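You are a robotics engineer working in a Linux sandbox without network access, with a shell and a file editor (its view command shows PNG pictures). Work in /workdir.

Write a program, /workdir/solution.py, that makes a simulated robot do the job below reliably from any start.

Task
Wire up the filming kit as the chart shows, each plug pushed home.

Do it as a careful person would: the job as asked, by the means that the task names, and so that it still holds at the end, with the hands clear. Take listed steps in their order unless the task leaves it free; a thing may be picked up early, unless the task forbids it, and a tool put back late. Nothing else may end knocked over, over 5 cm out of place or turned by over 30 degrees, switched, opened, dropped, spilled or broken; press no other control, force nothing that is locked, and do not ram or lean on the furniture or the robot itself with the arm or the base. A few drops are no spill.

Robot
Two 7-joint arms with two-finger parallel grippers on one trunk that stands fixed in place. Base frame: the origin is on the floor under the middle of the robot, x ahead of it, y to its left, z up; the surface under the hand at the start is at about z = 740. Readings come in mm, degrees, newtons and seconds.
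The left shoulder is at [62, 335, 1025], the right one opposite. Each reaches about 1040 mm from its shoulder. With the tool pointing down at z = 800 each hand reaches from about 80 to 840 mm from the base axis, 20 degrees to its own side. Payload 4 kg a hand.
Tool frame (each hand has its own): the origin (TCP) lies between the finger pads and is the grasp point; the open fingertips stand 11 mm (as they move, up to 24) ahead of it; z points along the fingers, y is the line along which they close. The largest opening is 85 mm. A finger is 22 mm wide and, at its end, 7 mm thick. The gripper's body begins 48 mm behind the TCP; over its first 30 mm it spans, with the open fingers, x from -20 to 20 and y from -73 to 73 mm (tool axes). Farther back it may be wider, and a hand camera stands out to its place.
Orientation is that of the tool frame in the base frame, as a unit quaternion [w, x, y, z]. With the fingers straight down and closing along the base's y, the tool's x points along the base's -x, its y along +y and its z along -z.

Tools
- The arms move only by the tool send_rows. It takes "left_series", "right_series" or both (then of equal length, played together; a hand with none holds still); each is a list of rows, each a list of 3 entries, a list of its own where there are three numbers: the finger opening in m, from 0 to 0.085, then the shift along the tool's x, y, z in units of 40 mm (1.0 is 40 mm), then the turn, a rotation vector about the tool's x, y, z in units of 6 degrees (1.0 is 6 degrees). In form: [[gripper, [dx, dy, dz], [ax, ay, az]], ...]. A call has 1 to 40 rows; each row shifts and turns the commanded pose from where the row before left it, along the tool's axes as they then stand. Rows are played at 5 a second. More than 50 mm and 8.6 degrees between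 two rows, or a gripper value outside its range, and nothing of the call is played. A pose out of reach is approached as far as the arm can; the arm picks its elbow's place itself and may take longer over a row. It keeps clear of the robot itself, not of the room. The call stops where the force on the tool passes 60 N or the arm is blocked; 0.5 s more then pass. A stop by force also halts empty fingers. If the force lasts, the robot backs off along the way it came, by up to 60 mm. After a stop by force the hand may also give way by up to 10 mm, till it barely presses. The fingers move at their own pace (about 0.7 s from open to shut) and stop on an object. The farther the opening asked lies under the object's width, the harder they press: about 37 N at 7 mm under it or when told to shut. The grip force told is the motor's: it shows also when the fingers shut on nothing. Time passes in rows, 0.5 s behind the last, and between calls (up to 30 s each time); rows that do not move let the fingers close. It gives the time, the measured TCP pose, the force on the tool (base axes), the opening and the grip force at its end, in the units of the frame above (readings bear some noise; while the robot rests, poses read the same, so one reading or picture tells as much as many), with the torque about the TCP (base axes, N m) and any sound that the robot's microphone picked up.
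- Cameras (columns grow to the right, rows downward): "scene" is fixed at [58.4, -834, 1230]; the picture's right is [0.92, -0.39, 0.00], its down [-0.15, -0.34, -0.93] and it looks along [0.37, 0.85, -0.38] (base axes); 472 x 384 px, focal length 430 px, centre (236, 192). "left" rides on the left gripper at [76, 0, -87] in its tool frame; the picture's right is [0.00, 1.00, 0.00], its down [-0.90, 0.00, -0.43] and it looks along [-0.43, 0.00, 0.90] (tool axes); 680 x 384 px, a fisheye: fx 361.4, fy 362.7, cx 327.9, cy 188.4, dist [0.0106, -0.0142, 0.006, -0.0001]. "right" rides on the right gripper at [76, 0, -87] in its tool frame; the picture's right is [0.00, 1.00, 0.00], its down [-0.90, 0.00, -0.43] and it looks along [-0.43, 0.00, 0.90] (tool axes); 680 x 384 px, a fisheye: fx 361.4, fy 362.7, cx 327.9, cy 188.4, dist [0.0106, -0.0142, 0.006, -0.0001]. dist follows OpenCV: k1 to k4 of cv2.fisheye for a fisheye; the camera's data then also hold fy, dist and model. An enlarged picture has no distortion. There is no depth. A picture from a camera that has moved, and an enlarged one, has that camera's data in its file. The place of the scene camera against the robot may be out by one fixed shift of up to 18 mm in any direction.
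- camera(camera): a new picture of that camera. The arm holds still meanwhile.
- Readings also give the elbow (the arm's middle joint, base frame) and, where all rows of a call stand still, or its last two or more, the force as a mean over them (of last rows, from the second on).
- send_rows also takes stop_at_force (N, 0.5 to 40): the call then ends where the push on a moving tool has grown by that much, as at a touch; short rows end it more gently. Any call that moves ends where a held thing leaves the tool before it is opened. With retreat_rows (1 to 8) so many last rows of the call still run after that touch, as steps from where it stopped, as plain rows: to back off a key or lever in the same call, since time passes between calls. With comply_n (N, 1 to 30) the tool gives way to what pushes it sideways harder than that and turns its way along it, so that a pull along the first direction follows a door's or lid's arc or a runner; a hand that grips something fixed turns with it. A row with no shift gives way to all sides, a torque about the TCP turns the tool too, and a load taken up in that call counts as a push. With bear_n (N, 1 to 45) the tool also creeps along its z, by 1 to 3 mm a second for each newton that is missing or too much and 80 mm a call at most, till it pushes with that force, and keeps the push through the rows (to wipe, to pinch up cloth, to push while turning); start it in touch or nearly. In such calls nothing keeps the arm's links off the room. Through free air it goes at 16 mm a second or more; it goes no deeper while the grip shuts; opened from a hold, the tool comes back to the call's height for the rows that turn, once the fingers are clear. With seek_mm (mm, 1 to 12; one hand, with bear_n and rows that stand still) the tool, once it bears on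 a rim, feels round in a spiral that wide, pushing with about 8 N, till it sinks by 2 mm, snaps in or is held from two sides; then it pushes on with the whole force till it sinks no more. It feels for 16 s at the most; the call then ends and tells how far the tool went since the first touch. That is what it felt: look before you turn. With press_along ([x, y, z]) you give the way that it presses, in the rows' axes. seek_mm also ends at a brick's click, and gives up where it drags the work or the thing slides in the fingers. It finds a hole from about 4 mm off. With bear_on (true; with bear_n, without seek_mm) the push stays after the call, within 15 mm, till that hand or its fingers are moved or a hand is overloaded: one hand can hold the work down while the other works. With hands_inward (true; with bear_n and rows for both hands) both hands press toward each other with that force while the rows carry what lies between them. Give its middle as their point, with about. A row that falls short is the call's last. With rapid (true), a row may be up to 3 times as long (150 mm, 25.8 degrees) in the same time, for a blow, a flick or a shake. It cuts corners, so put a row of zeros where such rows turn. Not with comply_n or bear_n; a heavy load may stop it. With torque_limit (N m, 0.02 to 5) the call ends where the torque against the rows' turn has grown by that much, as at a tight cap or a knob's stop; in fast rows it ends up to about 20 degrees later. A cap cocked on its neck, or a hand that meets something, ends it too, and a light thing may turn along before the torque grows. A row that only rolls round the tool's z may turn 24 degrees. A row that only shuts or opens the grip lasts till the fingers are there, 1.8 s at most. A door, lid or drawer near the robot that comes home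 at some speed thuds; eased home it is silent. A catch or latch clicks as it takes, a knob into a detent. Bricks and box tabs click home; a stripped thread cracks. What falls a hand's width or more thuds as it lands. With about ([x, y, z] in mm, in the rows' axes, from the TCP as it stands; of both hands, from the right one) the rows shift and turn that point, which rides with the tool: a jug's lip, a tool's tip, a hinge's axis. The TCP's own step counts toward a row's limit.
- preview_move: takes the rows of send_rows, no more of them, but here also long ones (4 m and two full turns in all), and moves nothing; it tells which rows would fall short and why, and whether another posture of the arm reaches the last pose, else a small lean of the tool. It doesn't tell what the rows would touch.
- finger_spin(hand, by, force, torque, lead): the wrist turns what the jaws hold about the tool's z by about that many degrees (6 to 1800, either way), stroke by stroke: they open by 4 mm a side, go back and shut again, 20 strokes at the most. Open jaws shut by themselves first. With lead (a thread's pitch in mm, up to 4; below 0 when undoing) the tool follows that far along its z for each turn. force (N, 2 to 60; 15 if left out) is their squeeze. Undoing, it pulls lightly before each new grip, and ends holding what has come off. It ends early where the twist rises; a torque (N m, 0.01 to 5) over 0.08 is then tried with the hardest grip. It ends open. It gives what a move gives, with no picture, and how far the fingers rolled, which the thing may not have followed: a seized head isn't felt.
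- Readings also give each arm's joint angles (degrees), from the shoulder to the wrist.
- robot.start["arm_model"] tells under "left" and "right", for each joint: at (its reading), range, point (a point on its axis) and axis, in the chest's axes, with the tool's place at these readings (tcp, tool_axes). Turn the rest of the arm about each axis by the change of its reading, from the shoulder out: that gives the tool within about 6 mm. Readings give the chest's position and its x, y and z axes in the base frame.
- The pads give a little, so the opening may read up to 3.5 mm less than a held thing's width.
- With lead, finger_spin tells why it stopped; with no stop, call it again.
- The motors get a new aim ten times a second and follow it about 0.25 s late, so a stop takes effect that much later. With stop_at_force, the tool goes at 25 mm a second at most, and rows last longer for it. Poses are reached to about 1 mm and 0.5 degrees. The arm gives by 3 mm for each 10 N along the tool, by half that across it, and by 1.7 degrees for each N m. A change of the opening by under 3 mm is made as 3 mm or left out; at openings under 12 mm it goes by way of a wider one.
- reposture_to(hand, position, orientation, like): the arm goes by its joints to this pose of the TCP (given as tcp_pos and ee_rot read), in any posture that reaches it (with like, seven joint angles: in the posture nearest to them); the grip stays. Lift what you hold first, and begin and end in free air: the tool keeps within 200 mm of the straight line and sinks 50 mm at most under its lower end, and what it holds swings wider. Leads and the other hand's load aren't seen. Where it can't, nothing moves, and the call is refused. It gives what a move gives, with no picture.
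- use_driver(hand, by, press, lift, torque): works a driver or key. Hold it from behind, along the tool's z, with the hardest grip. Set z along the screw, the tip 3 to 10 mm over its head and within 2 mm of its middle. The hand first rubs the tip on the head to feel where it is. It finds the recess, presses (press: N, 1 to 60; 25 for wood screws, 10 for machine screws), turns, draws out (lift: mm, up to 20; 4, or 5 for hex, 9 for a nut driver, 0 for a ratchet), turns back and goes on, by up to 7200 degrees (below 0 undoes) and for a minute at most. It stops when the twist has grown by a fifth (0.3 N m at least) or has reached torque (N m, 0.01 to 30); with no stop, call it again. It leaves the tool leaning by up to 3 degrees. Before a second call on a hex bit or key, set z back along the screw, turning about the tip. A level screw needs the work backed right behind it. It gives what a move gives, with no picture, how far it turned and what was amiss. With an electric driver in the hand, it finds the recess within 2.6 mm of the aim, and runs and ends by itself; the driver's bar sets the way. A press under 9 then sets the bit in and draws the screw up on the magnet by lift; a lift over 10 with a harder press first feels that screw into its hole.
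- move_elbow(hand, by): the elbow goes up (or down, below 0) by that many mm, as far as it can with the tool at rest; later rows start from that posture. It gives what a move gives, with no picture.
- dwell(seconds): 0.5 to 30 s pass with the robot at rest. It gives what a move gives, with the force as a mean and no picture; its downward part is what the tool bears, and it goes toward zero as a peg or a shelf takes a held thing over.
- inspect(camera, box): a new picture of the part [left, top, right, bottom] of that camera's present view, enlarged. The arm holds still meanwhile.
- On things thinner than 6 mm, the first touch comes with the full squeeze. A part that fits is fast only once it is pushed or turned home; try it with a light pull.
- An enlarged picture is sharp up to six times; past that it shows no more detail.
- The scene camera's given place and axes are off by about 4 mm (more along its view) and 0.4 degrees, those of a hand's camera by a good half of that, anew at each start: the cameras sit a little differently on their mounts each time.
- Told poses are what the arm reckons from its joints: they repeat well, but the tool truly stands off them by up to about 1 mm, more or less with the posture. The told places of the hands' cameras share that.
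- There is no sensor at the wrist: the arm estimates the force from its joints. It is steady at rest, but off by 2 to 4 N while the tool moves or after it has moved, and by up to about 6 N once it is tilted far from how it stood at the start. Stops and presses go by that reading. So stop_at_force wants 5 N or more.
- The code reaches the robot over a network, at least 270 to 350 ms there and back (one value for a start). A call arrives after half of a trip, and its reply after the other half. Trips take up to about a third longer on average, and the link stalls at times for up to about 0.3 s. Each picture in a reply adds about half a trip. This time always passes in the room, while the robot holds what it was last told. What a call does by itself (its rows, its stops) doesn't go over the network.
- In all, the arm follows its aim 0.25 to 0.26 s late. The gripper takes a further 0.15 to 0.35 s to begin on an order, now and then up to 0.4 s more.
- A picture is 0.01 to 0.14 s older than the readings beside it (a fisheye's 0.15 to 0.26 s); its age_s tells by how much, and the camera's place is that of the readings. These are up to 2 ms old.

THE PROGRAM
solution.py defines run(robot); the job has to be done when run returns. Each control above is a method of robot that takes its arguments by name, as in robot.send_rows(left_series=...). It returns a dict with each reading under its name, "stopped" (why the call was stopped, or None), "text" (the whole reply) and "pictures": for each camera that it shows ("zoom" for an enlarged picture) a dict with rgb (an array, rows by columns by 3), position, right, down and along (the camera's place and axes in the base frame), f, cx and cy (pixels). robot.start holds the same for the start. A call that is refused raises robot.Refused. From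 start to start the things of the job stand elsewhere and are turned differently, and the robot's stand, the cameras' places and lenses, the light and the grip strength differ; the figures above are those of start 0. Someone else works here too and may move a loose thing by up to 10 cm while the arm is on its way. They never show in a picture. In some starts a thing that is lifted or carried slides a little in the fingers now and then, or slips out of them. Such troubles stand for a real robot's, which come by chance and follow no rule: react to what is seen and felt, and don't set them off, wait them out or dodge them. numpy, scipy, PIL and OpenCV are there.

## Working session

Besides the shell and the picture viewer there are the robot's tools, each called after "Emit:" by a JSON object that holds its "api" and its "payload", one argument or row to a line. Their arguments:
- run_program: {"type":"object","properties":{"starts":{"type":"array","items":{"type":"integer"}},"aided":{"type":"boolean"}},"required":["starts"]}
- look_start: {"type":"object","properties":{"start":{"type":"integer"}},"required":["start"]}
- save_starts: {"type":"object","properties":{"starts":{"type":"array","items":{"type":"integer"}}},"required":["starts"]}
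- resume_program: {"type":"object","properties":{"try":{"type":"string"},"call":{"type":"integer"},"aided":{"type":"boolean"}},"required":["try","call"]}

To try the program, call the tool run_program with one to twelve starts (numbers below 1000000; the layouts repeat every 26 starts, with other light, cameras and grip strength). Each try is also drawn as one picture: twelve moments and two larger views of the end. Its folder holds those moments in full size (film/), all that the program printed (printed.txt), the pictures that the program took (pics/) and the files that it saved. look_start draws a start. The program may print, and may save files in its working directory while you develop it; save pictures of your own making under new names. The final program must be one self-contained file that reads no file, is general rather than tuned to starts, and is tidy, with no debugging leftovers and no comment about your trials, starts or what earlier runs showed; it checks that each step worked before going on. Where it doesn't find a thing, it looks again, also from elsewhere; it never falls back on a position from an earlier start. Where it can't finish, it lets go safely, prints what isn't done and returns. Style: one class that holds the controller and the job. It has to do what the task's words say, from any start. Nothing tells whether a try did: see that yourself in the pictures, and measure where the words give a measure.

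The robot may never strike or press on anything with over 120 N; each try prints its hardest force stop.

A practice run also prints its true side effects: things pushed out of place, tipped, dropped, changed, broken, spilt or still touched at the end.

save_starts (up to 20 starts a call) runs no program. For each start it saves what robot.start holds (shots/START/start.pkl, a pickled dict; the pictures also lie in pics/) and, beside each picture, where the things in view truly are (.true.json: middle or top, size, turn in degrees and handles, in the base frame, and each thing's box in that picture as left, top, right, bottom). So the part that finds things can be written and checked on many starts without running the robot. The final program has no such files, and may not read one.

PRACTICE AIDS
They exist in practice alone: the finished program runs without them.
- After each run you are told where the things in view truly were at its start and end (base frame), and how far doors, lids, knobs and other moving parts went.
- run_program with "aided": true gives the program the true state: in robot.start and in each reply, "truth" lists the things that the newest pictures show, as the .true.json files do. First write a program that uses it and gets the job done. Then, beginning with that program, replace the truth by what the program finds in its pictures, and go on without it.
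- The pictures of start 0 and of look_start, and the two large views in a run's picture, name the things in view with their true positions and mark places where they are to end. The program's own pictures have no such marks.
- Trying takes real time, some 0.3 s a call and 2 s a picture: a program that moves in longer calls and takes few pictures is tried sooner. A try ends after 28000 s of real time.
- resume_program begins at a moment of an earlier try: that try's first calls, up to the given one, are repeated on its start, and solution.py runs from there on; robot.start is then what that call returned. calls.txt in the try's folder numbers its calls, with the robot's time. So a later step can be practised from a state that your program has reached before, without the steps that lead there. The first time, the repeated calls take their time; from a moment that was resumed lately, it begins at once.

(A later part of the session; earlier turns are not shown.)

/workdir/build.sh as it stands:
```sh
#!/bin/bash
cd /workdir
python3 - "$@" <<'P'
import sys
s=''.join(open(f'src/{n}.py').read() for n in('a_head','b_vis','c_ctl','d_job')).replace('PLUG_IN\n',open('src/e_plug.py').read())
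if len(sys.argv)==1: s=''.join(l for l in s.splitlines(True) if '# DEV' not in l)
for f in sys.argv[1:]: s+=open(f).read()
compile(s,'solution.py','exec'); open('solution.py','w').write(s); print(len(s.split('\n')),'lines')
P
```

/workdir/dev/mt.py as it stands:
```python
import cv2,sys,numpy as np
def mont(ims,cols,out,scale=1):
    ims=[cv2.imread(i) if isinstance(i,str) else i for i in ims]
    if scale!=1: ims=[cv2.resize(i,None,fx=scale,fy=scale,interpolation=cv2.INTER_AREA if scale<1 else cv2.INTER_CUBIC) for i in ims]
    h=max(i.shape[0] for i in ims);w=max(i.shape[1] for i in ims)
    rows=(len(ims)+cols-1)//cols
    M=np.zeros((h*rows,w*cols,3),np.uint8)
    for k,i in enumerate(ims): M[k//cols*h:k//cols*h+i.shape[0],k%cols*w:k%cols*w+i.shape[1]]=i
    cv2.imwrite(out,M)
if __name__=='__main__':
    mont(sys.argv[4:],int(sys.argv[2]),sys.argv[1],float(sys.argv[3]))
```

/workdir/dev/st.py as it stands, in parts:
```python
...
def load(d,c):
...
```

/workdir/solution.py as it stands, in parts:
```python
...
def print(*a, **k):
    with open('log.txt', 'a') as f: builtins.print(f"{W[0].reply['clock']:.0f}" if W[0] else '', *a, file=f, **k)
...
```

```bash
cd /workdir && cat src/e_plug.py && cat src/b_vis.py
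```

```text
    # ------------------------------------------------------------ plugging

    def tool_for(self, hand, port, held, gap):
        """The tool's pose that holds the plug in line with a port, its body `gap` short of the plate."""
        return compose((self.sighted[hand, port] - AHEAD * (HALF_BODY + gap), np.eye(3)), invert(held))

    def give(self, hand):
        """How far the tool yields, in mm and degrees about the base axes, for each newton that it pushes ahead."""
        model, chest = self.start["arm_model"][hand], np.array(self.start["chest axes"]).T
        spin, shift, axes, points = chest, np.array(self.start["chest position"]), [], []
        for at, now, point, axis in zip(model["at"], self.reply[hand + "_joint angles"], model["point"], model["axis"]):
            axes.append(spin @ axis)
            points.append(spin @ point + shift)
            spin = spin @ turn(axis, now - at)
            shift = points[-1] - spin @ point
        place, tool = self.pose(hand)
        torques = np.einsum("ij,ij->i", np.cross(place + tool[:, 2] * 23 - points, -AHEAD), axes) / 1000
        yields = np.array(axes) * (torques / JOINT_STIFFNESS)[:, None]
        linear = np.cross(yields, place - points).sum(0) - 0.05 * AHEAD - 0.27 * tool[:, 2] * tool[0, 2]
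        return linear, np.degrees(yields.sum(0) + 0.008 * np.cross(tool[:, 2] * 0.023, -AHEAD))

    def line_up(self, hand, tool):
        """Come up to a pose from behind. Gives the aim that keeps the tool on that line, in spite of the arm's sag."""
        self.move(hand, shifted(tool, -9 * AHEAD), step=6)
        line = tool
        for left in (4, 2, 0):
            self.play(hand, between(self.aim[hand], shifted(line, -left * AHEAD), 0, 2))
            line = shifted(line, (tool[0] - self.pose(hand)[0]) * [0, 0.7, 0.7])
        return line

    def push(self, hand, line, forces, limit):
        """Push ahead along a line, with the next of the forces whenever the tool sticks. Gives the x it came to.

        It ends after a plug's snap or at x = limit. The aim leads the tool by as much as the arm gives under the
        force, which keeps the push straight.
        """
        linear, angular = self.give(hand)
        reached, forces = self.pose(hand)[0][0], list(forces)
        while forces and reached < limit and not self.snapped and not self.reply["stopped"]:
            before = reached
            for _ in range(2):
                pressing = np.r_[reached, line[0][1:]] - linear * forces[0], turn(angular, -forces[0]) @ line[1]
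                self.play(hand, between(self.aim[hand], pressing, 0, 2) + [pressing] * 2)
                reached = self.pose(hand)[0][0]
                self.pushed(hand, forces[0])  # DEV
                if not self.snapped:
                    break
            if reached - before < 0.7:
                forces.pop(0)
        return reached

    def ease_off(self, hand):
        self.play(hand, between(self.aim[hand], self.pose(hand), 0, 5))

    def plug_in(self, hand, colour, port, held):
        """Put a plug that is held before its port into it, and push it home."""
        tip = PLUGS[colour].tip
        self.snapped = False
        for aside in AIMS:
            aimed = compose(held, (np.array([0, *aside]), np.eye(3)))
            home = self.tool_for(hand, port, aimed, 0)[0][0]
            line = self.line_up(hand, self.tool_for(hand, port, aimed, tip + 3))
            touched = self.push(hand, line, (3, 6, 9), home + 5)
            reached = self.push(hand, line, (12, 15, 18), home + 5)
            if self.snapped or reached > touched + 0.6 or reached > home - tip + 7:
                break
            # The tip rests on the plate. That tells how far from the camera the plug really is.
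            held = self.along_ray(hand, held, AHEAD, home - tip - reached)
            self.ease_off(hand)
        else:
            del self.sighted[hand, port]
            raise Setback(f"the plug did not find the opening of {port}")
        reached = self.push(hand, line, GRIP_FORCES, home + 3)
        self.ease_off(hand)
        self.seated[port] = SimpleNamespace(hand=hand, colour=colour, y=self.pose(hand)[0][1], home=self.snapped)
        if not self.snapped:
            self.push_from_behind(port, max(home - reached, 4))
        self.make_sure(port)
        self.efforts.clear()

    def push_from_behind(self, port, gap):
        """Take a plug that stands out of its port by the strain relief, and push on the back of its body."""
        seat, axes = self.seated[port], tool_axes(0, TILT)
        hand, plate = seat.hand, self.sighted[seat.hand, port][0]
        self.snapped = False
        for back in (4, 8, 12):
            toe = np.array([plate - gap - 2 * HALF_BODY - back, seat.y, PORT_Z - 2])
            line = toe - axes @ FINGER_TOE, axes
            self.grip(hand, PLUGS[seat.colour].wide + 8)
            self.move(hand, line, step=8)
            self.grip(hand, RELIEF + 1.5)
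            if self.width(hand) < RELIEF + 2.8:
                limit = line[0][0] + back + gap + 8
                self.push(hand, line, (3, 6), limit)
                self.grip(hand, 0)
                for force, rock in product(SHOULDER_FORCES, ROCKS):
                    self.push(hand, shifted(line, rock), (force,), limit)
                self.ease_off(hand)
                break
        seat.home = self.snapped

    def take_out(self, port):
        """Take a plug by its body and draw it out of its port. Gives its pose in the tool frame."""
        seat, axes = self.seated[port], tool_axes(0, TILT)
        hand, plate = seat.hand, self.sighted[seat.hand, port]
        toe = np.array([plate[0] - 7, seat.y, PORT_Z - 2])
        self.move(hand, (toe - axes @ FINGER_TOE, axes), step=8, stop_at_force=10)
        self.close_on(hand)
        self.grip(hand, 0)
        held = compose(invert(self.pose(hand)), (plate - AHEAD * HALF_BODY, np.eye(3)))
        self.move(hand, shifted(self.aim[hand], -45 * AHEAD), step=4)
        if not self.holds(hand, seat.colour):
            self.grip(hand, PLUGS[seat.colour].wide + 14)
            raise Setback(f"the fingers slid off the plug in {port}")
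        del self.seated[port]
        return held

    def make_sure(self, port):
        """Let go of a plug and see that it is home in its port; if it stands out, push it on."""
        seat = self.seated[port]
        for last_look in (False, True):
            self.grip(seat.hand, PLUGS[seat.colour].wide + 14)
            self.move(seat.hand, self.port_view(self.sighted[seat.hand, port] - AHEAD * HALF_BODY), step=12)
            gap = self.gap_at(seat.hand, port, seat.colour)
            if gap is None:
                del self.seated[port]
                raise Setback(f"no {seat.colour} plug shows in {port}")
            seat.home = gap < (2.5 if seat.home else 1.5 if last_look else -np.inf)
            if seat.home:
                return
            if not last_look:
                self.push_from_behind(port, max(gap, 0))
        self.take_out(port)
        del self.sighted[seat.hand, port]
        raise Setback(f"the {seat.colour} plug does not go home in {port}")


# ---------------------------------------------------------------- pictures

def make_view(picture):
    return SimpleNamespace(rgb=picture["rgb"], eye=np.array(picture["position"], float), focal=picture["f"],
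                           axes=np.array([picture["right"], picture["down"], picture["along"]], float).T,
                           centre=np.array([picture["cx"], picture["cy"]], float))


def project(view, points):
    seen = (np.asarray(points, float) - view.eye) @ view.axes
    return seen[..., :2] / np.maximum(seen[..., 2:], 1e-3) * view.focal + view.centre


def back_project(view, pixels, axis, level):
    """Where the rays of these pixels meet the plane on which coordinate `axis` equals `level`."""
    flat = (np.asarray(pixels, float) - view.centre) / view.focal
    rays = np.concatenate([flat, np.ones_like(flat[..., :1])], -1) @ view.axes.T
    return view.eye + rays * (level - view.eye[axis]) / rays[..., axis:axis + 1]


def at_level(view, point, level):
    """A point moved along its ray to a known height, since one picture tells distances only roughly."""
    return back_project(view, project(view, point), 2, level)


def find_edges(image, pixels, normals, reach):
    """For each pixel, the steepest drop of the image within `reach` along its normal: (places, drops)."""
    steps = np.arange(-reach, reach, 0.5)
    lines = pixels[:, None] + steps[None, :, None] * normals[:, None]
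    profile = map_coordinates(image, [lines[..., 1], lines[..., 0]], order=1, mode="nearest")
    gap = max(2, int(reach / 4))
    drops, steps = profile[:, :-gap] - profile[:, gap:], (steps[:-gap] + steps[gap:]) / 2
    top = drops.max(1)
    weights = np.maximum(drops - 0.5 * top[:, None], 0) + 1e-9
    weights *= np.abs(steps - steps[drops.argmax(1)][:, None]) <= gap / 2 + 1.5
    return pixels + ((weights * steps).sum(1) / weights.sum(1))[:, None] * normals, top


def fit_outline(views, images, outline, pose, spread, reaches):
    """Fit a thing's pose so that its outline lies on the edges of the images.

    `outline(view, pose)` gives points in the thing's frame and their outward normals in the picture; `spread`
    tells how far it may lie off `pose`, along and about its own axes. Gives the pose and the share that fits.
    """
    def moved(change):
        return compose(pose, (change[:3], turn(change[3:], 1.0)))

    def misses(change):
        place, axes = moved(change)
        return np.concatenate([((project(view, place + points @ axes.T) - edges) * normals).sum(1) / scale
                               for view, scale, points, normals, edges in matches])

    def cost(change):
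        miss = misses(change) / (reach / 6)
        return np.r_[np.sign(miss) * np.sqrt(np.log1p(miss ** 2)), 2 * change / np.asarray(spread)]

    change = np.zeros(6)
    for reach in reaches:
        place, axes = moved(change)
        matches, sought = [], 0
        for view, image in zip(views, images):
            scale = view.focal / np.linalg.norm(place - view.eye)
            points, normals = outline(view, (place, axes))
            edges, drops = find_edges(image, project(view, place + points @ axes.T), normals, max(reach * scale, 3))
            clear = drops > 0.04
            matches.append((view, scale, points[clear], normals[clear], edges[clear]))
            sought += len(points)
        change = least_squares(cost, change, method="lm", max_nfev=200).x
    return moved(change), np.sum(np.abs(misses(change)) < 0.25) / max(sought, 1)


def find_plates(view):
    """The middles of the port plates in a picture: light rectangles of the right size at the ports' height."""
    grey = cv2.GaussianBlur(cv2.cvtColor(view.rgb, cv2.COLOR_RGB2GRAY), (0, 0), 0.6)
    found = []
    for level in (60, 75, 90, 110, 135, 160):
        for contour in cv2.findContours((grey > level).astype(np.uint8), cv2.RETR_LIST, cv2.CHAIN_APPROX_NONE)[0]:
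            pixels = contour[:, 0].astype(float)
            cut = pixels.min() < 1 or np.any(pixels.max(0) > np.array(grey.shape[::-1]) - 2)
            if cut or len(pixels) < 24 or cv2.contourArea(contour, True) > 0:
                continue
            face = back_project(view, pixels.mean(0), 2, PORT_Z)[0]
            if face < view.eye[0] + 40:
                continue
            rim = back_project(view, pixels, 0, face)[:, 1:]
            size = np.ptp(rim, axis=0)
            if np.all(np.abs(size / PLATE - 1) < 0.22) and cv2.contourArea(np.float32(rim)) > 0.83 * size.prod():
                found.append(np.r_[face, rim.min(0) + size / 2])
    return found


def merge(points, radius):
    """One point for each cluster of points."""
    merged = []
    while points:
        near = [np.linalg.norm(point - points[0]) < radius for point in points]
        merged.append(np.median([point for point, close in zip(points, near) if close], axis=0))
        points = [point for point, close in zip(points, near) if not close]
    return merged


def fit_plate(views, middle):
    """The middle of a port's plate, and the share of its rim that fits."""
    def rim(view, pose):
        points, outward = [], []
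        for sign, (this, other) in product((-1, 1), ((0, 1), (1, 0))):
            for along in np.linspace(-1, 1, 20) * (PLATE[other] / 2 - 3):
                outward.append(sign * (LEFT, UP)[this])
                points.append(outward[-1] * PLATE[this] / 2 + along * (LEFT, UP)[other])
        points = np.array(points)
        tangents = project(view, pose[0] + points + np.cross(AHEAD, outward)) - project(view, pose[0] + points)
        normals = tangents[:, ::-1] * [1, -1]
        return points, normals / np.linalg.norm(normals, axis=1)[:, None]

    images = [cv2.GaussianBlur(np.float32(cv2.cvtColor(view.rgb, cv2.COLOR_RGB2GRAY)) / 255, (0, 0), 1.0)
              for view in views]
    pose, share = fit_outline(views, images, rim, (middle, np.eye(3)), (8, 8, 8, 0.3, 0.3, 0.3), (4, 2.5, 1.2, 0.6))
    return pose[0], share


def plug_solids(colour):
    """Points whose convex hulls are a plug's body, its strain relief, and what may hide the edges of these."""
    def ring(along, radius):
        angles = np.arange(24) * np.pi / 12
        return np.c_[np.full(24, along), radius * np.cos(angles), radius * np.sin(angles)]

    kind = PLUGS[colour]
    if kind.round:
        radius = kind.wide / 2 - 0.05
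        body = np.vstack([ring(HALF_BODY, radius), ring(0.8 - HALF_BODY, radius), ring(-HALF_BODY, radius - 0.8)])
    else:
        ball = np.array(list(product(range(3), repeat=3))[1:], float)
        corner = [HALF_BODY, kind.wide / 2, kind.thick / 2] + 1.5 * (ball / np.linalg.norm(ball, axis=1)[:, None] - 1)
        body = np.vstack([corner * signs for signs in product((-1, 1), repeat=3)])
    solids = [body, np.vstack([ring(-15, RELIEF / 2), ring(-25, 3.0)]), np.vstack([ring(-25, 2.6), ring(-45, 4.5)])]
    if colour == "white":
        solids.append(np.array(list(product((HALF_BODY, HALF_BODY + kind.tip), (-4.2, 4.2), (-1.3, 1.3)))))
    return solids


def fit_plug(views, colour, pose, spread, gripped=False):
    """A plug's pose from its silhouette, and the share of the silhouette that fits."""
    solids = plug_solids(colour)

    def silhouette(view, pose):
        scale = view.focal / np.linalg.norm(pose[0] - view.eye)
        pixels = [np.float32(project(view, pose[0] + solid @ pose[1].T)) for solid in solids]
        hulls = [cv2.convexHull(part, returnPoints=False)[:, 0] for part in pixels]
        points, normals = [], []
        for part in (0, 1):
            loop = np.r_[hulls[part], hulls[part][0]]
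            sides = np.diff(pixels[part][loop], axis=0)
            lengths = np.linalg.norm(sides, axis=1) + 1e-9
            runs = np.r_[0, np.cumsum(lengths)]
            for run in np.arange(0.3 * scale, runs[-1], 0.7 * scale):
                side = np.searchsorted(runs, run) - 1
                share = (run - runs[side]) / lengths[side]
                pixel = pixels[part][loop[side]] + share * sides[side]
                point = solids[part][loop[side]] * (1 - share) + solids[part][loop[side + 1]] * share
                normal = sides[side, ::-1] * [1, -1] / lengths[side]
                covered = any(cv2.pointPolygonTest(pixels[other][hulls[other]], pixel.tolist(), True) > -0.5 * scale
                              for other in range(len(solids)) if other != part)
                in_pads = gripped and part == 0 and abs(normal[0]) > 0.7 and abs(point[0]) < HALF_BODY - 2
                if not (covered or in_pads):
                    points.append(point)
                    normals.append(normal)
        return np.reshape(points, (-1, 3)), np.reshape(normals, (-1, 2))

    def tint(view):
        red, green, blue = np.moveaxis(cv2.GaussianBlur(np.float32(view.rgb), (0, 0), 1.0), -1, 0)
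        return {"red": (red - np.maximum(green, blue)) / (red + 25),
                "yellow": (np.minimum(red, 1.3 * green) - blue) / (red + 25),
                "blue": (blue - red) / (blue + 25),
                "white": red / (128 if gripped else 255)}[colour]

    return fit_outline(views, [tint(view) for view in views], silhouette, pose, spread, (4, 2.5, 1.5, 0.8, 0.5))


def map_table(view, low, high, level, bare):
    """A plan of the table between two corners, a pixel a mm, telling where each lead's colour shows.

    `bare` is the box (low and high corner) in which the table's own colour is sampled.
    """
    low, high = np.floor(low), np.ceil(high)
    xs, ys = np.meshgrid(np.arange(low[0], high[0]), np.arange(low[1], high[1]), indexing="ij")
    pixels = np.float32(project(view, np.dstack([xs, ys, np.full_like(xs, level)])))
    blur = max(0.5, 0.4 * view.focal / (view.eye[2] - level))
    plan = cv2.remap(cv2.GaussianBlur(np.float32(view.rgb), (0, 0), blur), pixels, None, cv2.INTER_LINEAR) + 1
    lit = plan.max(2) > 50
    sample = lit & (xs > bare[0][0]) & (xs < bare[1][0]) & (ys > bare[0][1]) & (ys < bare[1][1])
    usual = np.median(plan[sample] if sample.sum() > 200 else plan.reshape(-1, 3), axis=0)
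    red, green, blue = np.moveaxis(plan / usual, -1, 0)
    table = lit & (np.abs(red / blue - 1) < 0.13) & (np.abs(green / blue - 1) < 0.1) & (green > 0.5)
    shade = np.inf
    for _ in range(2):
        table &= green < 1.1 * shade
        total, count = (cv2.GaussianBlur(np.float32(layer), (0, 0), 18) + 0.02 for layer in (green * table, table))
        shade = total / count
    pale = (red > 1.04 * blue) | (plan.min(2) > 225)
    leads = {"red": (green < 0.62 * red) & (blue > 0.6 * green) & (red > 0.35),
             "yellow": (blue < 0.66 * red) & (blue < 0.7 * green) & (green > 0.62 * red) & (red > 0.45),
             "blue": (red < 0.82 * blue) & (blue > 0.3),
             "white": (green > 1.1 * shade) & (blue > 1.02 * shade) & pale & (red < 1.4 * blue)}
    return SimpleNamespace(low=low, level=level, eye=view.eye, leads=leads, table=table)


def look_up(plan, layer, points):
    """A layer of a plan at base-frame points; 0 off the plan."""
    cells = np.moveaxis(np.asarray(points)[..., :2] - plan.low, -1, 0)
    return map_coordinates(layer, cells.reshape(2, -1), np.float32, order=1).reshape(cells.shape[1:])


def ghost(plan, points):
    """Where points at the height of the ports show on a plan of the table."""
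    return plan.eye + (points - plan.eye) * (plan.level - plan.eye[2]) / (PORT_Z - plan.eye[2])


def best_plan(plans, place):
    return min(plans, key=lambda plan: abs(plan.eye[1] - place[1]))


def other_leads(plan, colour):
    return np.any([mask for name, mask in plan.leads.items() if name != colour], axis=0)


def lead_layer(plan, colour):
    """A layer that is 1 where a lead shows, and a half where another lead may hide it."""
    hidden = cv2.dilate(np.uint8(other_leads(plan, colour)), np.ones((3, 3)))
    return cv2.GaussianBlur(np.float32(np.where(plan.leads[colour], 1.0, 0.5 * hidden)), (0, 0), 0.8)


def find_plugs(plan, colour):
    """The plugs of one colour on a plan, best first: a body of the right size with a cable at one end."""
    kind, own, shown = PLUGS[colour], plan.leads[colour], lead_layer(plan, colour)
    cells = np.argwhere(cv2.blur(shown * (cv2.blur(np.float32(own), (15, 15)) > 0.15), (7, 7)) > 0.6)
    cells = cells[cells.sum(1) % 2 == 0] + plan.low
    edge = kind.wide / 2
    features = ((1.0, product(np.linspace(-12, 12, 7), (2 - edge, 0, edge - 2))),
                (0.6, product((-19, -23, -27), (0,))),
                (-0.5, product((-9, 0, 9), (-edge - 4.5, edge + 4.5))),
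                (-0.4, product((-24, -29), (-7.5, 7.5))),
                (-0.6, product((19, 23, 27) if colour != "white" else (26, 29), (-2, 0, 2))))
    features = [(weight, np.array(list(spots), float)) for weight, spots in features]
    yaws = np.arange(-180, 180, 7.5)
    scores = np.zeros((len(cells), len(yaws)))
    for index, yaw in enumerate(yaws if len(cells) else ()):
        axes = turn(UP, yaw)[:2, :2]
        for weight, spots in features:
            scores[:, index] += weight * look_up(plan, shown, cells[:, None] + spots @ axes.T).mean(1) / 1.6
    plugs = []
    while scores.size and scores.max() > 0.7:
        cell, index = np.unravel_index(scores.argmax(), scores.shape)
        place = np.r_[cells[cell], TABLE_Z + kind.thick / 2]
        plugs.append(SimpleNamespace(colour=colour, pose=(place, turn(UP, yaws[index])), score=scores.max()))
        apart = (cells - cells[cell]) @ plugs[-1].pose[1][:2, :2]
        scores[(np.abs(apart[:, 0] + 10) < 34) & (np.abs(apart[:, 1]) < edge + 3)] = 0
    return plugs


def trace(plan, colour, start, yaw):
    """Points along a cable, TRACE_STEP apart, from a start on it and at first toward `yaw`, as far as it shows."""
    shown, bends = lead_layer(plan, colour), np.arange(-45, 46, 5)
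    points, sure, doubt = [np.r_[start[:2], TABLE_Z + 2]], 1, 0.0
    while len(points) * TRACE_STEP < CABLE + 100 and doubt < 4:
        ways = np.c_[np.cos(np.radians(yaw + bends)), np.sin(np.radians(yaw + bends)), 0 * bends]
        ahead = look_up(plan, shown, points[-1] + ways[:, None] * np.arange(3, 16, 2)[:, None]).mean(1)
        best = np.argmax(ahead - 0.004 * np.abs(bends))
        points.append(points[-1] + TRACE_STEP * ways[best])
        yaw, here = yaw + bends[best], look_up(plan, shown, points[-1:])[0]
        sure, doubt = (len(points), 0.0) if here > 0.6 else (sure, doubt + 1 - here)
    return np.array(points[:sure])


def settle(plan, colour, stretch):
    """The pose of a stretch of cable on a plan, sought round where it was expected; and how much of it shows."""
    options = [compose(stretch, (LEFT * aside, turn(UP, bend)))
               for aside, bend in product(sorted(range(-12, 13), key=abs), range(-20, 21, 5))]
    lines = np.array([place + np.outer(np.arange(-14, 15, 2), axes[:, 0]) for place, axes in options])
    shares = look_up(plan, cv2.GaussianBlur(lead_layer(plan, colour), (0, 0), 1.2), lines).mean(1)
    best = np.argmax(shares - 0.01 * np.linalg.norm(lines.mean(1) - stretch[0], axis=1))
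    return options[best], shares[best]
```

```bash
cd /workdir && ./build.sh && python3 - <<'P'
import ast,re,collections
s=open('solution.py').read()
t=ast.parse(s)
names=collections.Counter()
for n in ast.walk(t):
    if isinstance(n,ast.Name) and isinstance(n.ctx,ast.Load): names[n.id]+=1
    if isinstance(n,ast.Attribute) and isinstance(n.ctx,ast.Load): names[n.attr]+=1
for n in ast.walk(t):
    if isinstance(n,ast.FunctionDef) and names[n.name]==0: print('unused func',n.name)
    if isinstance(n,ast.Name) and isinstance(n.ctx,ast.Store) and names[n.id]==0 and n.id!='_': print('unused name',n.id,n.lineno)
    if isinstance(n,ast.Attribute) and isinstance(n.ctx,ast.Store) and names[n.attr]==0: print('unused attr',n.attr,n.lineno)
    if isinstance(n,(ast.Import,ast.ImportFrom)):
        for a in n.names:
            if names[a.asname or a.name]==0: print('unused import',a.name)
# per-function unused args / locals
for f in ast.walk(t):
    if isinstance(f,ast.FunctionDef):
        loads={n.id for n in ast.walk(f) if isinstance(n,ast.Name) and isinstance(n.ctx,ast.Load)}
        for a in f.args.args:
            if a.arg not in loads: print('unused arg',f.name,a.arg)
        for n in ast.walk(f):
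            if isinstance(n,ast.Name) and isinstance(n.ctx,ast.Store) and n.id not in loads and n.id!='_': print('unused local',f.name,n.id)
print(max(len(l) for l in s.split('\n')), 'DEV' in s, [l for l in s.split('\n') if 'print(' in l])
P
ls shots | head -50; ls runs/032_start50; cat runs/032_start50/printed.txt | grep -n -i -E "blue|VIDEO|gap" | head -60
```

```text
1408 lines
unused func __init__
unused arg rest_pose self
unused arg port_view self
unused arg strands self
unused arg room_gauge self
unused arg can_push self
120 False ['            print(f"Setback: {reason}.")', '        print(f"Not done: no plug is home in {\', \'.join(missing)}." if missing else "All eight plugs are home.")']
0
1
10
11
12
13
14
15
16
17
18
19
2
20
21
22
23
24
25
3
4
5
6
7
8
9
calls.txt
film
film.png
log.txt
pics
printed.txt
solution.py
state_145.pkl
state_193.pkl
state_238.pkl
state_285.pkl
state_367.pkl
state_51.pkl
state_6.pkl
state_96.pkl
z001.pkl
z001.png
z002.pkl
z002.png
z003.pkl
z003.png
z004.pkl
z004.png
z005.pkl
z005.png
z006.pkl
z006.png
z007.pkl
z007.png
z008.pkl
z008.png
z009.pkl
z009.png
z010.pkl
z010.png
z011.pkl
z011.png
z012.pkl
z012.png
z013.pkl
z013.png
z014.pkl
z014.png
z015.pkl
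z015.png
z016.pkl
z016.png
z017.pkl
z017.png
z018.pkl
z018.png
z019.pkl
z019.png
z020.pkl
z020.png
z021.pkl
z021.png
z022.pkl
z022.png
z023.pkl
z023.png
z024.pkl
z024.png
z025.pkl
z025.png
z026.pkl
z026.png
z027.pkl
z027.png
z028.pkl
z028.png
z029.pkl
z029.png
z030.pkl
z030.png
z031.pkl
z031.png
z032.pkl
z032.png
z033.pkl
z033.png
z034.pkl
z034.png
z035.pkl
z035.png
z036.pkl
z036.png
z037.pkl
z037.png
z038.pkl
z038.png
z039.pkl
z039.png
z040.pkl
z040.png
z041.pkl
z041.png
z042.pkl
z042.png
z043.pkl
z043.png
z044.pkl
z044.png
z045.pkl
z045.png
z046.pkl
z046.png
z047.pkl
z047.png
z048.pkl
z048.png
z049.pkl
z049.png
z050.pkl
z050.png
z051.pkl
z051.png
z052.pkl
z052.png
z053.pkl
z053.png
z054.pkl
z054.png
z055.pkl
z055.png
z056.pkl
z056.png
z057.pkl
z057.png
z058.pkl
z058.png
z059.pkl
z059.png
z060.pkl
z060.png
z061.pkl
z061.png
z062.pkl
z062.png
z063.pkl
z063.png
z064.pkl
z064.png
z065.pkl
z065.png
z066.pkl
z066.png
z067.pkl
z067.png
z068.pkl
z068.png
z069.pkl
z069.png
z070.pkl
z070.png
z071.pkl
z071.png
z072.pkl
z072.png
z073.pkl
z073.png
z074.pkl
z074.png
z075.pkl
z075.png
```

```bash
cd /workdir && cat runs/032_start50/log.txt | cut -c1-200 | grep -n -i -E "blue" -A14 | head -150; cat runs/032_start50/printed.txt | head; cat dev/dbg.py
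```

```text
95:499 STEP z36 c193 (265, 'take_plug', 'blue', array([437., 211., 746.]), 'left') edge 253.0
96-499   take left head -90 score 0.90 MONITOR VIDEO
97-508   port z37 [550.6  17.7 790. ] [0.7 1.3 0. ]
98-515   close z39 [433.7 215.9 746. ] [-92.5   0.    0. ] sh 0.72 
99-534   down w 20.7 yaw -93 tilt 20 open 35 cost 4 sq True [-0.3 -0.1  0.1]  [ -44.   74.  -80.  118. -109.  -55.   26.] 72
100-534   inhand z40 w 20.7 [-2.8 -1.7 24.1] d [-0.2 -2.2 -0. ] [ 0.1 -0.6 -0.1] sh 0.96 [431.5 216.3 753.2] 
101-534   lay left [419.9 276.3] [297.4  16.3] 53
102-591   inhand z41 w 20.7 [-4.5 -2.8 24.7] d [ 1.8 -1.  -0. ] [-0.1 -4.3 -0.1] sh 0.97 [502.2  16.8 789.3] 
103-598    lined [-11.6   0.2   0.1] [ 0.  -0.2 -0.2]
104-599    push [-9.5  0.3  0. ] [-1.  1. -0.]  3 
105-601    push [-7.5  0.7 -0.1] [-1.  1. -1.]  3 
106-602    push [-6.1 -0.1  0. ] [-2.  1. -1.]  3 
107-604    push [-5.3 -0.2  0. ] [-4.  2. -0.]  3 
108-605    push [-5.1 -0.4 -0.2] [-7.  2.  0.]  3 
109-607    push [-4.4 -0.2  0. ] [-8. -1. -1.]  6 
--
116:628 STEP z44 c238 (271, 'take_plug', 'blue', array([410., 232., 746.]), 'left') edge 253.0
117-628   take left head 60 score 1.00 CAMERA VIDEO
118-637   port z45 [551.  -92.5 790. ] [1.1 0.6 0. ]
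119-646   close z47 [413.5 233.8 746. ] [55.6  0.   0. ] sh 0.87 
120-668   down w 20.7 yaw 41 tilt 20 open 41 cost 8 sq True [ 0.8  0.3 -0.1]  [  -5.   50.  -55.  130.  -95.  -59. -154.] 40
121-668   inhand z48 w 20.7 [-2.2 -3.5 23.7] d [-0.1 -3.8 -0. ] [0.1 0.6 0.1] sh 0.90 [415.6 230.5 754.5] 
122-693   inhand z49 w 20.7 [-2.  -2.7 23.6] d [-0.2  0.8 -0. ] [-0.2 -1.9 -0.5] sh 0.91 [502.2 -91.4 790.3] 
123-700    lined [-11.3   0.4  -0.7] [ 0.  -0.8  0. ]
124-702    push [-9.5  0.2  0.5] [-1.  1. -1.]  3 
125-703    push [-9.  -0.2  0.4] [-3.  2.  1.]  3 
126-705    push [-8.1 -0.3  0.4] [-6.  1. -2.]  6 
127-706    push [-7.7 -0.3  0.4] [-7.  1. -2.]  6 
128-708    push [-7.6 -0.3  0.3] [-10.   0.  -2.]  9 
129-710    push [-7.2 -0.3  0.6] [-13.  -0.  -1.]  12 
130-711    push [-6.3 -0.3  0.4] [-14.   0.  -3.]  15 
1093 All eight plugs are home.


# ======== DEV HOOKS
import builtins, pickle, time, traceback
np.set_printoptions(precision=1, suppress=True, linewidth=200)
W = [None]
def print(*a, **k):
    with open('log.txt', 'a') as f: builtins.print(f"{W[0].reply['clock']:.0f}" if W[0] else '', *a, file=f, **k)
def true_plug(colour, near):
    T = [t for t in W[0].truth if t['name'] == colour + ' plug']
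    if not T: return ''
    cs = [np.array(t['centre']) + turn(UP, t['yaw'] + 90)[:, 0] * (10 - PLUGS[colour].tip) / 2 for t in T]
    i = int(np.argmin([np.linalg.norm(c - near) for c in cs]))
    return f"T{cs[i]} {wrap(T[i]['yaw'] + 90):.0f} {T[i]['tilt']}"
def ps(p): return f"{p[0]} {Rotation.from_matrix(p[1]).as_euler('ZYX', degrees=True)}"
def hook(name, after=None, before=None):
    old = getattr(Wiring, name)
    def new(self, *a, **k):
        if before: before(self, *a, **k)
        r = old(self, *a, **k)
        if after: after(self, r, *a, **k)
        return r
    new.__name__ = name
    setattr(Wiring, name, new)
def enlarge(self, hand, box):
    r = self.robot.inspect(camera=hand, box=[int(side) for side in box]); self.truth = r.get('truth', []); self.npic += 1
    v = make_view(r['pictures']['zoom']); cv2.imwrite(f'z{self.npic:03d}.png', v.rgb[:, :, ::-1])
    pickle.dump(dict(eye=v.eye, focal=v.focal, axes=v.axes, centre=v.centre, truth=self.truth, tool=self.pose(hand), hand=hand), open(f'z{self.npic:03d}.pkl', 'wb'))
    return v
Wiring.enlarge = enlarge; Wiring.npic = 0; Wiring.truth = []; Wiring.ncall = 0
_fit_plug = fit_plug
def fit_plug(views, colour, pose, spread, gripped=False):
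    r = _fit_plug(views, colour, pose, spread, gripped)
    return r
hook('__init__', lambda s, r, *a: W.__setitem__(0, s))
hook('survey', lambda s, r: print('survey', r, s.face, s.middle))
hook('choose', lambda s, r, plans: print(f'STEP z{s.npic} c{s.stepcall}', r and (round(r.cost), r.action.__name__, *r.mark), 'edge', s.edge))
hook('take_plug', before=lambda s, plug, g, port, plans: print('  take', g.hand, f'head {heading(plug.pose[1]):.0f} score {plug.score:.2f}', port))
hook('pick_up', lambda s, r, g: print('  down', f'w {s.width(g.hand)} yaw {heading(g.tool[1]):.0f} tilt {np.degrees(np.arccos(min(1,-g.tool[1][2,2]))):.0f} open {g.opening:.0f} cost {g.cost:.0f} sq {g.square}', r[0] - g.tool[0], s.reply['stopped'] or '', np.round(s.reply[g.hand + '_joint angles']), swivel(s, g.hand)))
hook('sight_port', lambda s, r, h, p: print(f'  port z{s.npic}', s.sighted[h, p], s.sighted[h, p] - s.ports[p]))
hook('close_look', lambda s, r, p, g: print('  close', f'z{s.npic}', ps(p.pose), f'sh {r:.2f}', true_plug(p.colour, p.pose[0])))
hook('look_in_hand', lambda s, r, h, c, held, *a, **k: print(f'  inhand z{s.npic} w {s.width(h)}', r[0][0], 'd', ps(compose(invert(held), r[0])), f'sh {r[1]:.2f}', compose(s.pose(h), r[0])[0], true_plug(c, s.pose(h)[0])))
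hook('gap_at', lambda s, r, h, p, c: print(f'  gap {p}', r if r is None else round(r, 2), f'z{s.npic}', true_plug(c, s.ports[p])))
hook('set_down', before=lambda s, h, c, t: print('  set_down w', s.width(h), s.pose(h)[0], round(heading(s.pose(h)[1])), '->', t[0], round(heading(t[1]))))
hook('reposture', lambda s, r, h: print('  reposture', h, s.pose(h)[0], swivel(s, h)))
def swivel(s, h):
    p, R = s.pose(h); S = SHOULDER * [1, SIDE[h], 1]; u = p - R[:, 2] * WRIST_TO_TCP - S; u /= np.linalg.norm(u); e = s.reply[h + '_elbow'] - S
    a = UP - u[2] * u; a /= np.linalg.norm(a); return round(np.degrees(np.arctan2(SIDE[h] * e @ np.cross(a, u), e @ a)))
hook('follow', lambda s, r, h, poses, **k: r or k.get('stop_at_force') == 7 or print('  SHORT', h, poses[-1][0], round(heading(poses[-1][1])), s.pose(h)[0], round(heading(s.pose(h)[1])), np.round(s.reply[h + '_joint angles']), s.reply['stopped'], s.reply[h + '_ft_force'], swivel(s, h), s.reply['text'][:200].replace('\n', ' ')))
def pushed(s, h, f):
    print('   push', (s.pose(h)[0] - s.ref).round(1), (np.array(s.reply[h + '_ft_force']) - s.f0).round(0), 'SNAP' * ('heard' in s.reply['text']), f, s.reply['stopped'] or '')
Wiring.pushed = pushed
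def lined(s, r, h, tool):
    s.f0 = np.array(s.reply[h + '_ft_force']); s.ref = tool[0] + AHEAD * (s.tip + 3); print('   lined', s.pose(h)[0] - s.ref, r[0] - tool[0])
hook('line_up', lined)
hook('plug_in', before=lambda s, h, c, p, held: setattr(s, 'tip', PLUGS[c].tip))
hook('push_from_behind', lambda s, r, p, gap: print('   behind end w', s.width(s.seated[p].hand)), lambda s, p, gap: print('   behind', round(gap, 1)))
hook('let_go', before=lambda s, h: s.opening[h] == 0 and print('  let_go', s.pose(h)[0], s.width(h)))
hook('drag_out', before=lambda s, c, plan, strand: print('  strand', len(strand), strand[0][:2], strand[len(strand) // 2][:2], strand[-1][:2]))
hook('drag_way', lambda s, r, h, c, t, p, st, l: r and print('  way', h, p, round(l), [q[0] for q in r]))
hook('take_out', before=lambda s, p: print('  take_out'))
hook('route', lambda s, r, h, a, b, m, sw=360: r or sw < 360 or m == 20 or print('  no route', h, a[0], round(heading(a[1])), b[0], round(heading(b[1]))))
hook('lay_route', lambda s, r, h, spot, corner, goal: r and print('  lay', h, spot[:2], corner[:2], len(r)))
SCENE = False
_carry = Wiring.carry
def carry(s, h, poses):
    if SCENE and max(p[0][2] for p in poses) > 1200:
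        for k in range(0, len(poses), 9):
            _carry(s, h, poses[k:k + 9]); s.nscene = getattr(s, 'nscene', 0) + 1
            cv2.imwrite(f's{s.nscene:03d}.png', s.robot.camera(camera='scene')['pictures']['scene']['rgb'][:, :, ::-1])
            print('   at', s.nscene, s.pose(h)[0], np.round(s.reply[h + '_joint angles']), swivel(s, h), s.reply[h + '_ft_force'])
    else: _carry(s, h, poses)
Wiring.carry = carry
hook('shows_seated', lambda s, r, p, plans: r or print('  NOT SHOWN', p))
class Counted:
    def __init__(s, robot, n): s.r, s.n, s.start, s.Refused = robot, n, robot.start, robot.Refused
    def __getattr__(s, name):
        def call(**k):
            r = getattr(s.r, name)(**k); s.n += 1; return r
        return call
def dump(s, stray):
    s.stepcall = s.robot.n
    d = {k: v for k, v in s.__dict__.items() if k not in ('robot', 'reply', 'start', 'lens', 'truth')}
    d['start'] = {k: s.start[k] for k in ('arm_model', 'chest axes', 'chest position')}
    d['lens'] = {h: SimpleNamespace(**{**vars(l), 'rgb': np.zeros(l.rgb.shape[:2] + (0,))}) for h, l in s.lens.items()}
    d['reply'] = {k: v for k, v in s.reply.items() if k not in ('pictures', 'truth')}
    pickle.dump(d, open(f'state_{s.robot.n}.pkl', 'wb'))
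hook('next_step', before=dump)
STATE = None; FIRST = None
def run(robot):
    try:
        if STATE:
            import base64
            states = [(pickle.loads(base64.b64decode(s)), n) for s, n in STATE]
            state, globals()['MOST_STEPS'] = min(states, key=lambda s: abs(s[0]['reply']['clock'] - robot.start['clock']))
            w = W[0] = Wiring.__new__(Wiring); w.efforts = []; w.__dict__.update(state); print('resumed', robot.start['clock'])
            w.robot = Counted(robot, w.stepcall); Wiring.survey = lambda s: FIRST and FIRST(s)
            w.run()
        else: Wiring(Counted(robot, 0)).run()
    except Exception: print(traceback.format_exc())
    builtins.print(open('log.txt').read().split('\n')[-2][:110])
```

```bash
cd /workdir && ls shots/3 shots/3/pics; python3 -c "
import json,glob
for s in range(26):
    f=glob.glob(f'shots/{s}/pics/*scene*.true.json')
    d=json.load(open(f[0]))
    if s==0: print(json.dumps(d)[:1500])
"
```

```text
shots/3:
pics
start.pkl

shots/3/pics:
000_left.json
000_left.png
000_left.true.json
000_right.json
000_right.png
000_right.true.json
000_scene.json
000_scene.png
000_scene.true.json
{"time_s": 0.0, "things": [{"name": "red lead", "centre": [367.0, -380.0, 744.0], "corners": [[418.0, -461.0, 742.0], [445.0, -438.0, 745.0], [308.0, -281.0, 746.0], [275.0, -314.0, 746.0]], "top_z": 747.0, "box": [229, 322, 368, 383]}, {"name": "red plug", "centre": [259.0, -297.0, 746.0], "size": [12.0, 12.0, 50.0], "yaw": 43.0, "tilt": 90, "foot_top_z": [740.0, 752.0], "box": [202, 330, 230, 342]}, {"name": "red plug", "centre": [295.0, -263.0, 746.0], "size": [12.0, 12.0, 50.0], "yaw": 37.0, "tilt": 90, "foot_top_z": [739.0, 753.0], "box": [216, 312, 241, 325]}, {"name": "white lead", "centre": [388.0, 201.0, 744.0], "corners": [[353.0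, 89.0, 745.0], [459.0, 260.0, 742.0], [424.0, 286.0, 742.0], [300.0, 126.0, 744.0]], "top_z": 746.0, "box": [172, 196, 214, 228]}, {"name": "white plug", "centre": [289.0, 108.0, 744.0], "size": [14.0, 9.0, 46.0], "yaw": 150.0, "tilt": 90, "foot_top_z": [740.0, 749.0], "box": [165, 225, 173, 235]}, {"name": "white plug", "centre": [341.0, 71.0, 745.0], "size": [14.0, 9.0, 46.0], "yaw": 148.0, "tilt": 89, "foot_top_z": [740.0, 750.0], "box": [190, 227, 198, 238]}, {"name": "blue lead", "centre": [392.0, 130.0, 744.0], "corners": [[379.0, 13.0, 746.0], [440.0, 24.0, 746.0], [401.0, 222.0, 743.0], [356.0, 217.0, 746.0]], "top_z": 747.0, "box": [182, 205, 238, 240]}, {"name": "blue plug", "centre": [383.0, -9.0, 746.0], "size": [21.0, 12.0, 49.0], "yaw": -170.0, "tilt": 90, "foot_top_z": [740.0, 752.0], "box": [215, 238, 230, 249]}, {"name": "b
```

```bash
cd /workdir && sed -n 108,116p runs/032_start50/log.txt; grep -n "gap" runs/032_start50/log.txt; cat dev/pk.py; python3 dev/pk.py v/a.png 3 0.7 runs/032_start50/z040.png runs/032_start50/z041.png runs/032_start50/z042.png
```

```text
605    push [-5.1 -0.4 -0.2] [-7.  2.  0.]  3 
607    push [-4.4 -0.2  0. ] [-8. -1. -1.]  6 
608    push [-3.5 -0.3  0. ] [-10.  -0.  -2.]  9 
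610    push [-2.6 -0.4 -0.2] [-12.   2.  -1.]  9 
611    push [-1.2 -0.5 -0.7] [-3.  1. -7.]  9 
613    push [-0.7 -0.6 -0.9] [-8.  1. -3.] SNAP 9 
614    push [-0.2 -0.3 -1. ] [-11.   4.  -4.]  9 
618   gap MONITOR VIDEO 2.17 z42 
628 STEP z44 c238 (271, 'take_plug', 'blue', array([410., 232., 746.]), 'left') edge 253.0
24:161   gap BATTERY LIGHT 1.12 z10 
45:271   gap LIGHT POWER 0.13 z18 
70:403   gap RECEIVER OUT 0.5 z26 
94:491   gap CAMERA MIC 0.58 z34 
115:618   gap MONITOR VIDEO 2.17 z42 
135:722   gap CAMERA VIDEO 0.9 z50 
154:853   gap BATTERY SCREEN 3.01 z58 
188:917   gap BATTERY SCREEN 0.66 z59 
208:1005   gap MONITOR POWER 1.2 z67 
209:1013   gap LIGHT POWER 0.96 z68 
210:1027   gap BATTERY LIGHT 0.36 z69 
211:1042   gap BATTERY SCREEN 0.63 z70 
212:1050   gap MONITOR POWER 1.38 z71 
213:1057   gap MONITOR VIDEO 1.92 z72 
214:1064   gap CAMERA VIDEO 0.78 z73 
215:1078   gap CAMERA MIC 0.18 z74 
216:1085   gap RECEIVER OUT -0.12 z75 
import sys,pickle; sys.path.insert(0,'dev')
from mt import mont
ims=[list(pickle.load(open(f,'rb'))['pictures'].values())[0]['rgb'][:,:,::-1] if f.endswith('pkl') else f for f in sys.argv[4:]]
mont(ims,int(sys.argv[2]),sys.argv[1],float(sys.argv[3]))
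```

View /workdir/v/a.png

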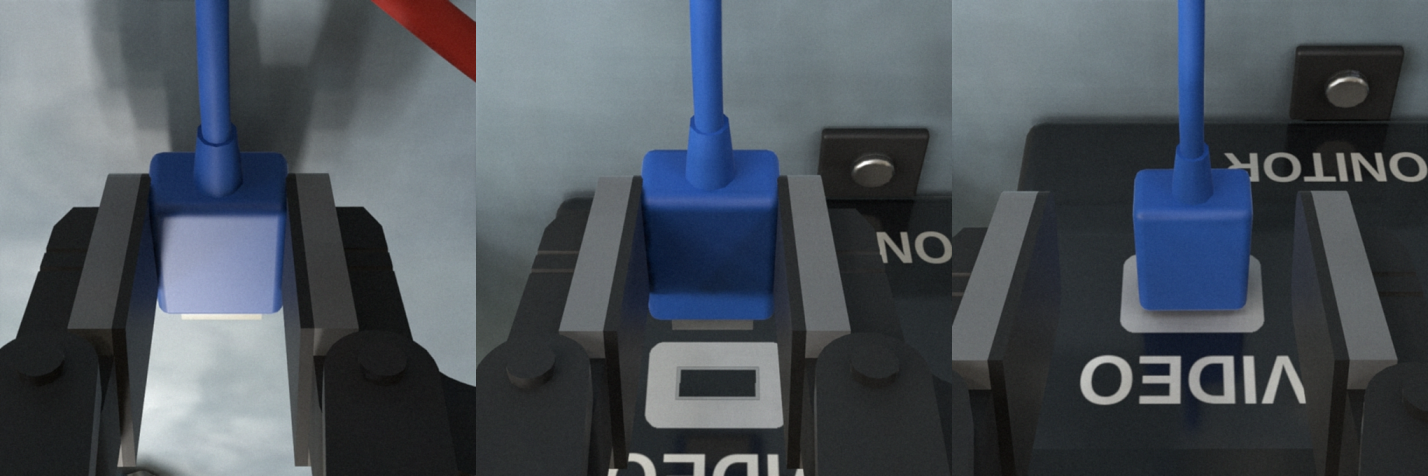

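```bash
cd /workdir && python3 dev/pk.py v/a.png 3 0.7 runs/032_start50/z042.png runs/032_start50/z072.png runs/032_start50/z073.png
```

```text
(no output)
```

View /workdir/v/a.png

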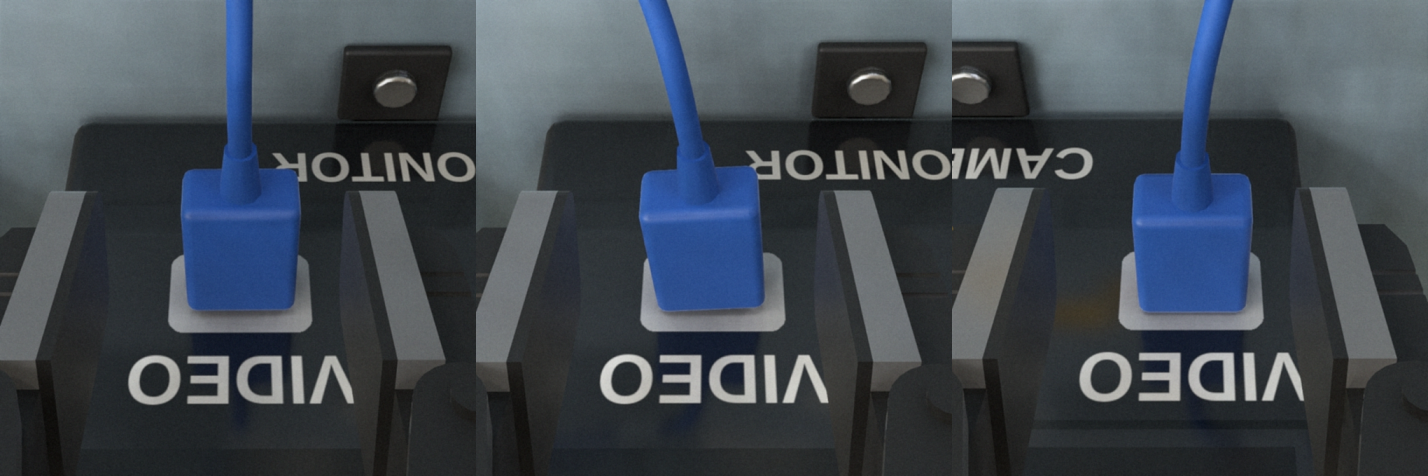

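```bash
cd /workdir && sed -n 222,240p runs/032_start50/calls.txt | cut -c1-260; ls runs/032_start50/film runs/032_start50/pics | head -40; for s in runs/032_*; do echo -n "$s: "; grep " gap " $s/log.txt | tail -8 | awk '{printf "%s ", $5}'; echo; done
```

```text
222 597.8 s send_rows
223 599.3 s send_rows
224 601.0 s send_rows
225 602.5 s send_rows
226 603.9 s send_rows
227 605.3 s send_rows
228 606.9 s send_rows
229 608.5 s send_rows
230 609.9 s send_rows
231 611.3 s send_rows
232 612.7 s send_rows
233 614.1 s send_rows
234 615.3 s send_rows
235 616.6 s send_rows
236 618.2 s send_rows
237 618.6 s inspect
238 620.3 s send_rows
239 624.3 s send_rows
240 624.6 s inspect
runs/032_start50/film:
00_0s.png
01_46s.png
02_69s.png
03_133s.png
04_168s.png
05_241s.png
06_300s.png
07_424s.png
08_575s.png
09_693s.png
10_901s.png
11_1093s.png

runs/032_start50/pics:
000_left.json
000_left.png
000_right.json
000_right.png
000_scene.json
000_scene.png
006_zoom.json
006_zoom.png
008_zoom.json
008_zoom.png
011_zoom.json
011_zoom.png
013_zoom.json
013_zoom.png
017_zoom.json
017_zoom.png
020_zoom.json
020_zoom.png
023_zoom.json
023_zoom.png
037_zoom.json
037_zoom.png
042_zoom.json
042_zoom.png
064_zoom.json
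runs/032_start40: 0.15 -0.26 0.66 0.65 -0.26 0.26 -0.19 0.87 
runs/032_start42: -0.61 -0.36 0.99 0.45 0.64 0.83 0.11 0.36 
runs/032_start44: 0.92 1.88 0.49 1.75 0.85 0.81 1.02 1.22 
runs/032_start45: -0.71 0.83 1.6 1.16 0.94 0.41 0.08 -0.74 
runs/032_start46: -0.14 -0.23 0.33 0.5 0.87 0.13 -0.42 0.38 
runs/032_start48: -0.34 -0.08 1.14 0.25 0.47 0.35 -0.13 1.88 
runs/032_start49: -0.46 0.42 0.91 0.67 0.86 -0.33 0.45 0.43 
runs/032_start50: 0.96 0.36 0.63 1.38 1.92 0.78 0.18 -0.12 
runs/032_start51: 0.96 -0.04 0.88 0.75 0.83 -0.05 1.14 0.68 
runs/032_start52: 0.93 0.82 0.73 0.94 0.7 0.68 0.64 0.83 
runs/032_start55: 1.27 0.42 0.83 0.18 1.07 0.84 0.86 0.09 
runs/032_start65: 0.57 0.34 0.89 0.85 1.25 0.9 0.54 0.32 
```

```bash
cd /workdir && cat > dev/fin.py <<'P'
import sys,re,cv2,numpy as np
# fin.py out minGap runs... : montage of the final looks whose gap is at least minGap
out,least=sys.argv[1],float(sys.argv[2]); ims=[]
for r in sys.argv[3:]:
    L=[l for l in open(r+'/log.txt') if ' gap ' in l][-8:]
    for l in L:
        m=re.search(r'gap (\w+ \w+) (\S+) z(\d+)',l)
        if m.group(2)!='None' and float(m.group(2))>=least:
            im=cv2.imread(f'{r}/z{int(m.group(3)):03d}.png'); h,w=im.shape[:2]
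            im=cv2.resize(im[int(.22*h):int(.78*h),int(.25*w):int(.75*w)],(280,314))
            cv2.putText(im,f'{r[-2:]} {m.group(1)[:3]}{m.group(1).split()[1][:3]} {m.group(2)}',(4,16),0,0.55,(0,255,0),2); ims.append(im)
n=6; ims+=[np.zeros_like(ims[0])]*(-len(ims)%n)
cv2.imwrite(out,np.vstack([np.hstack(ims[i:i+n]) for i in range(0,len(ims),n)]))
P
python3 dev/fin.py v/a.png 0.98 runs/032_start*
```

```text
(no output)
```

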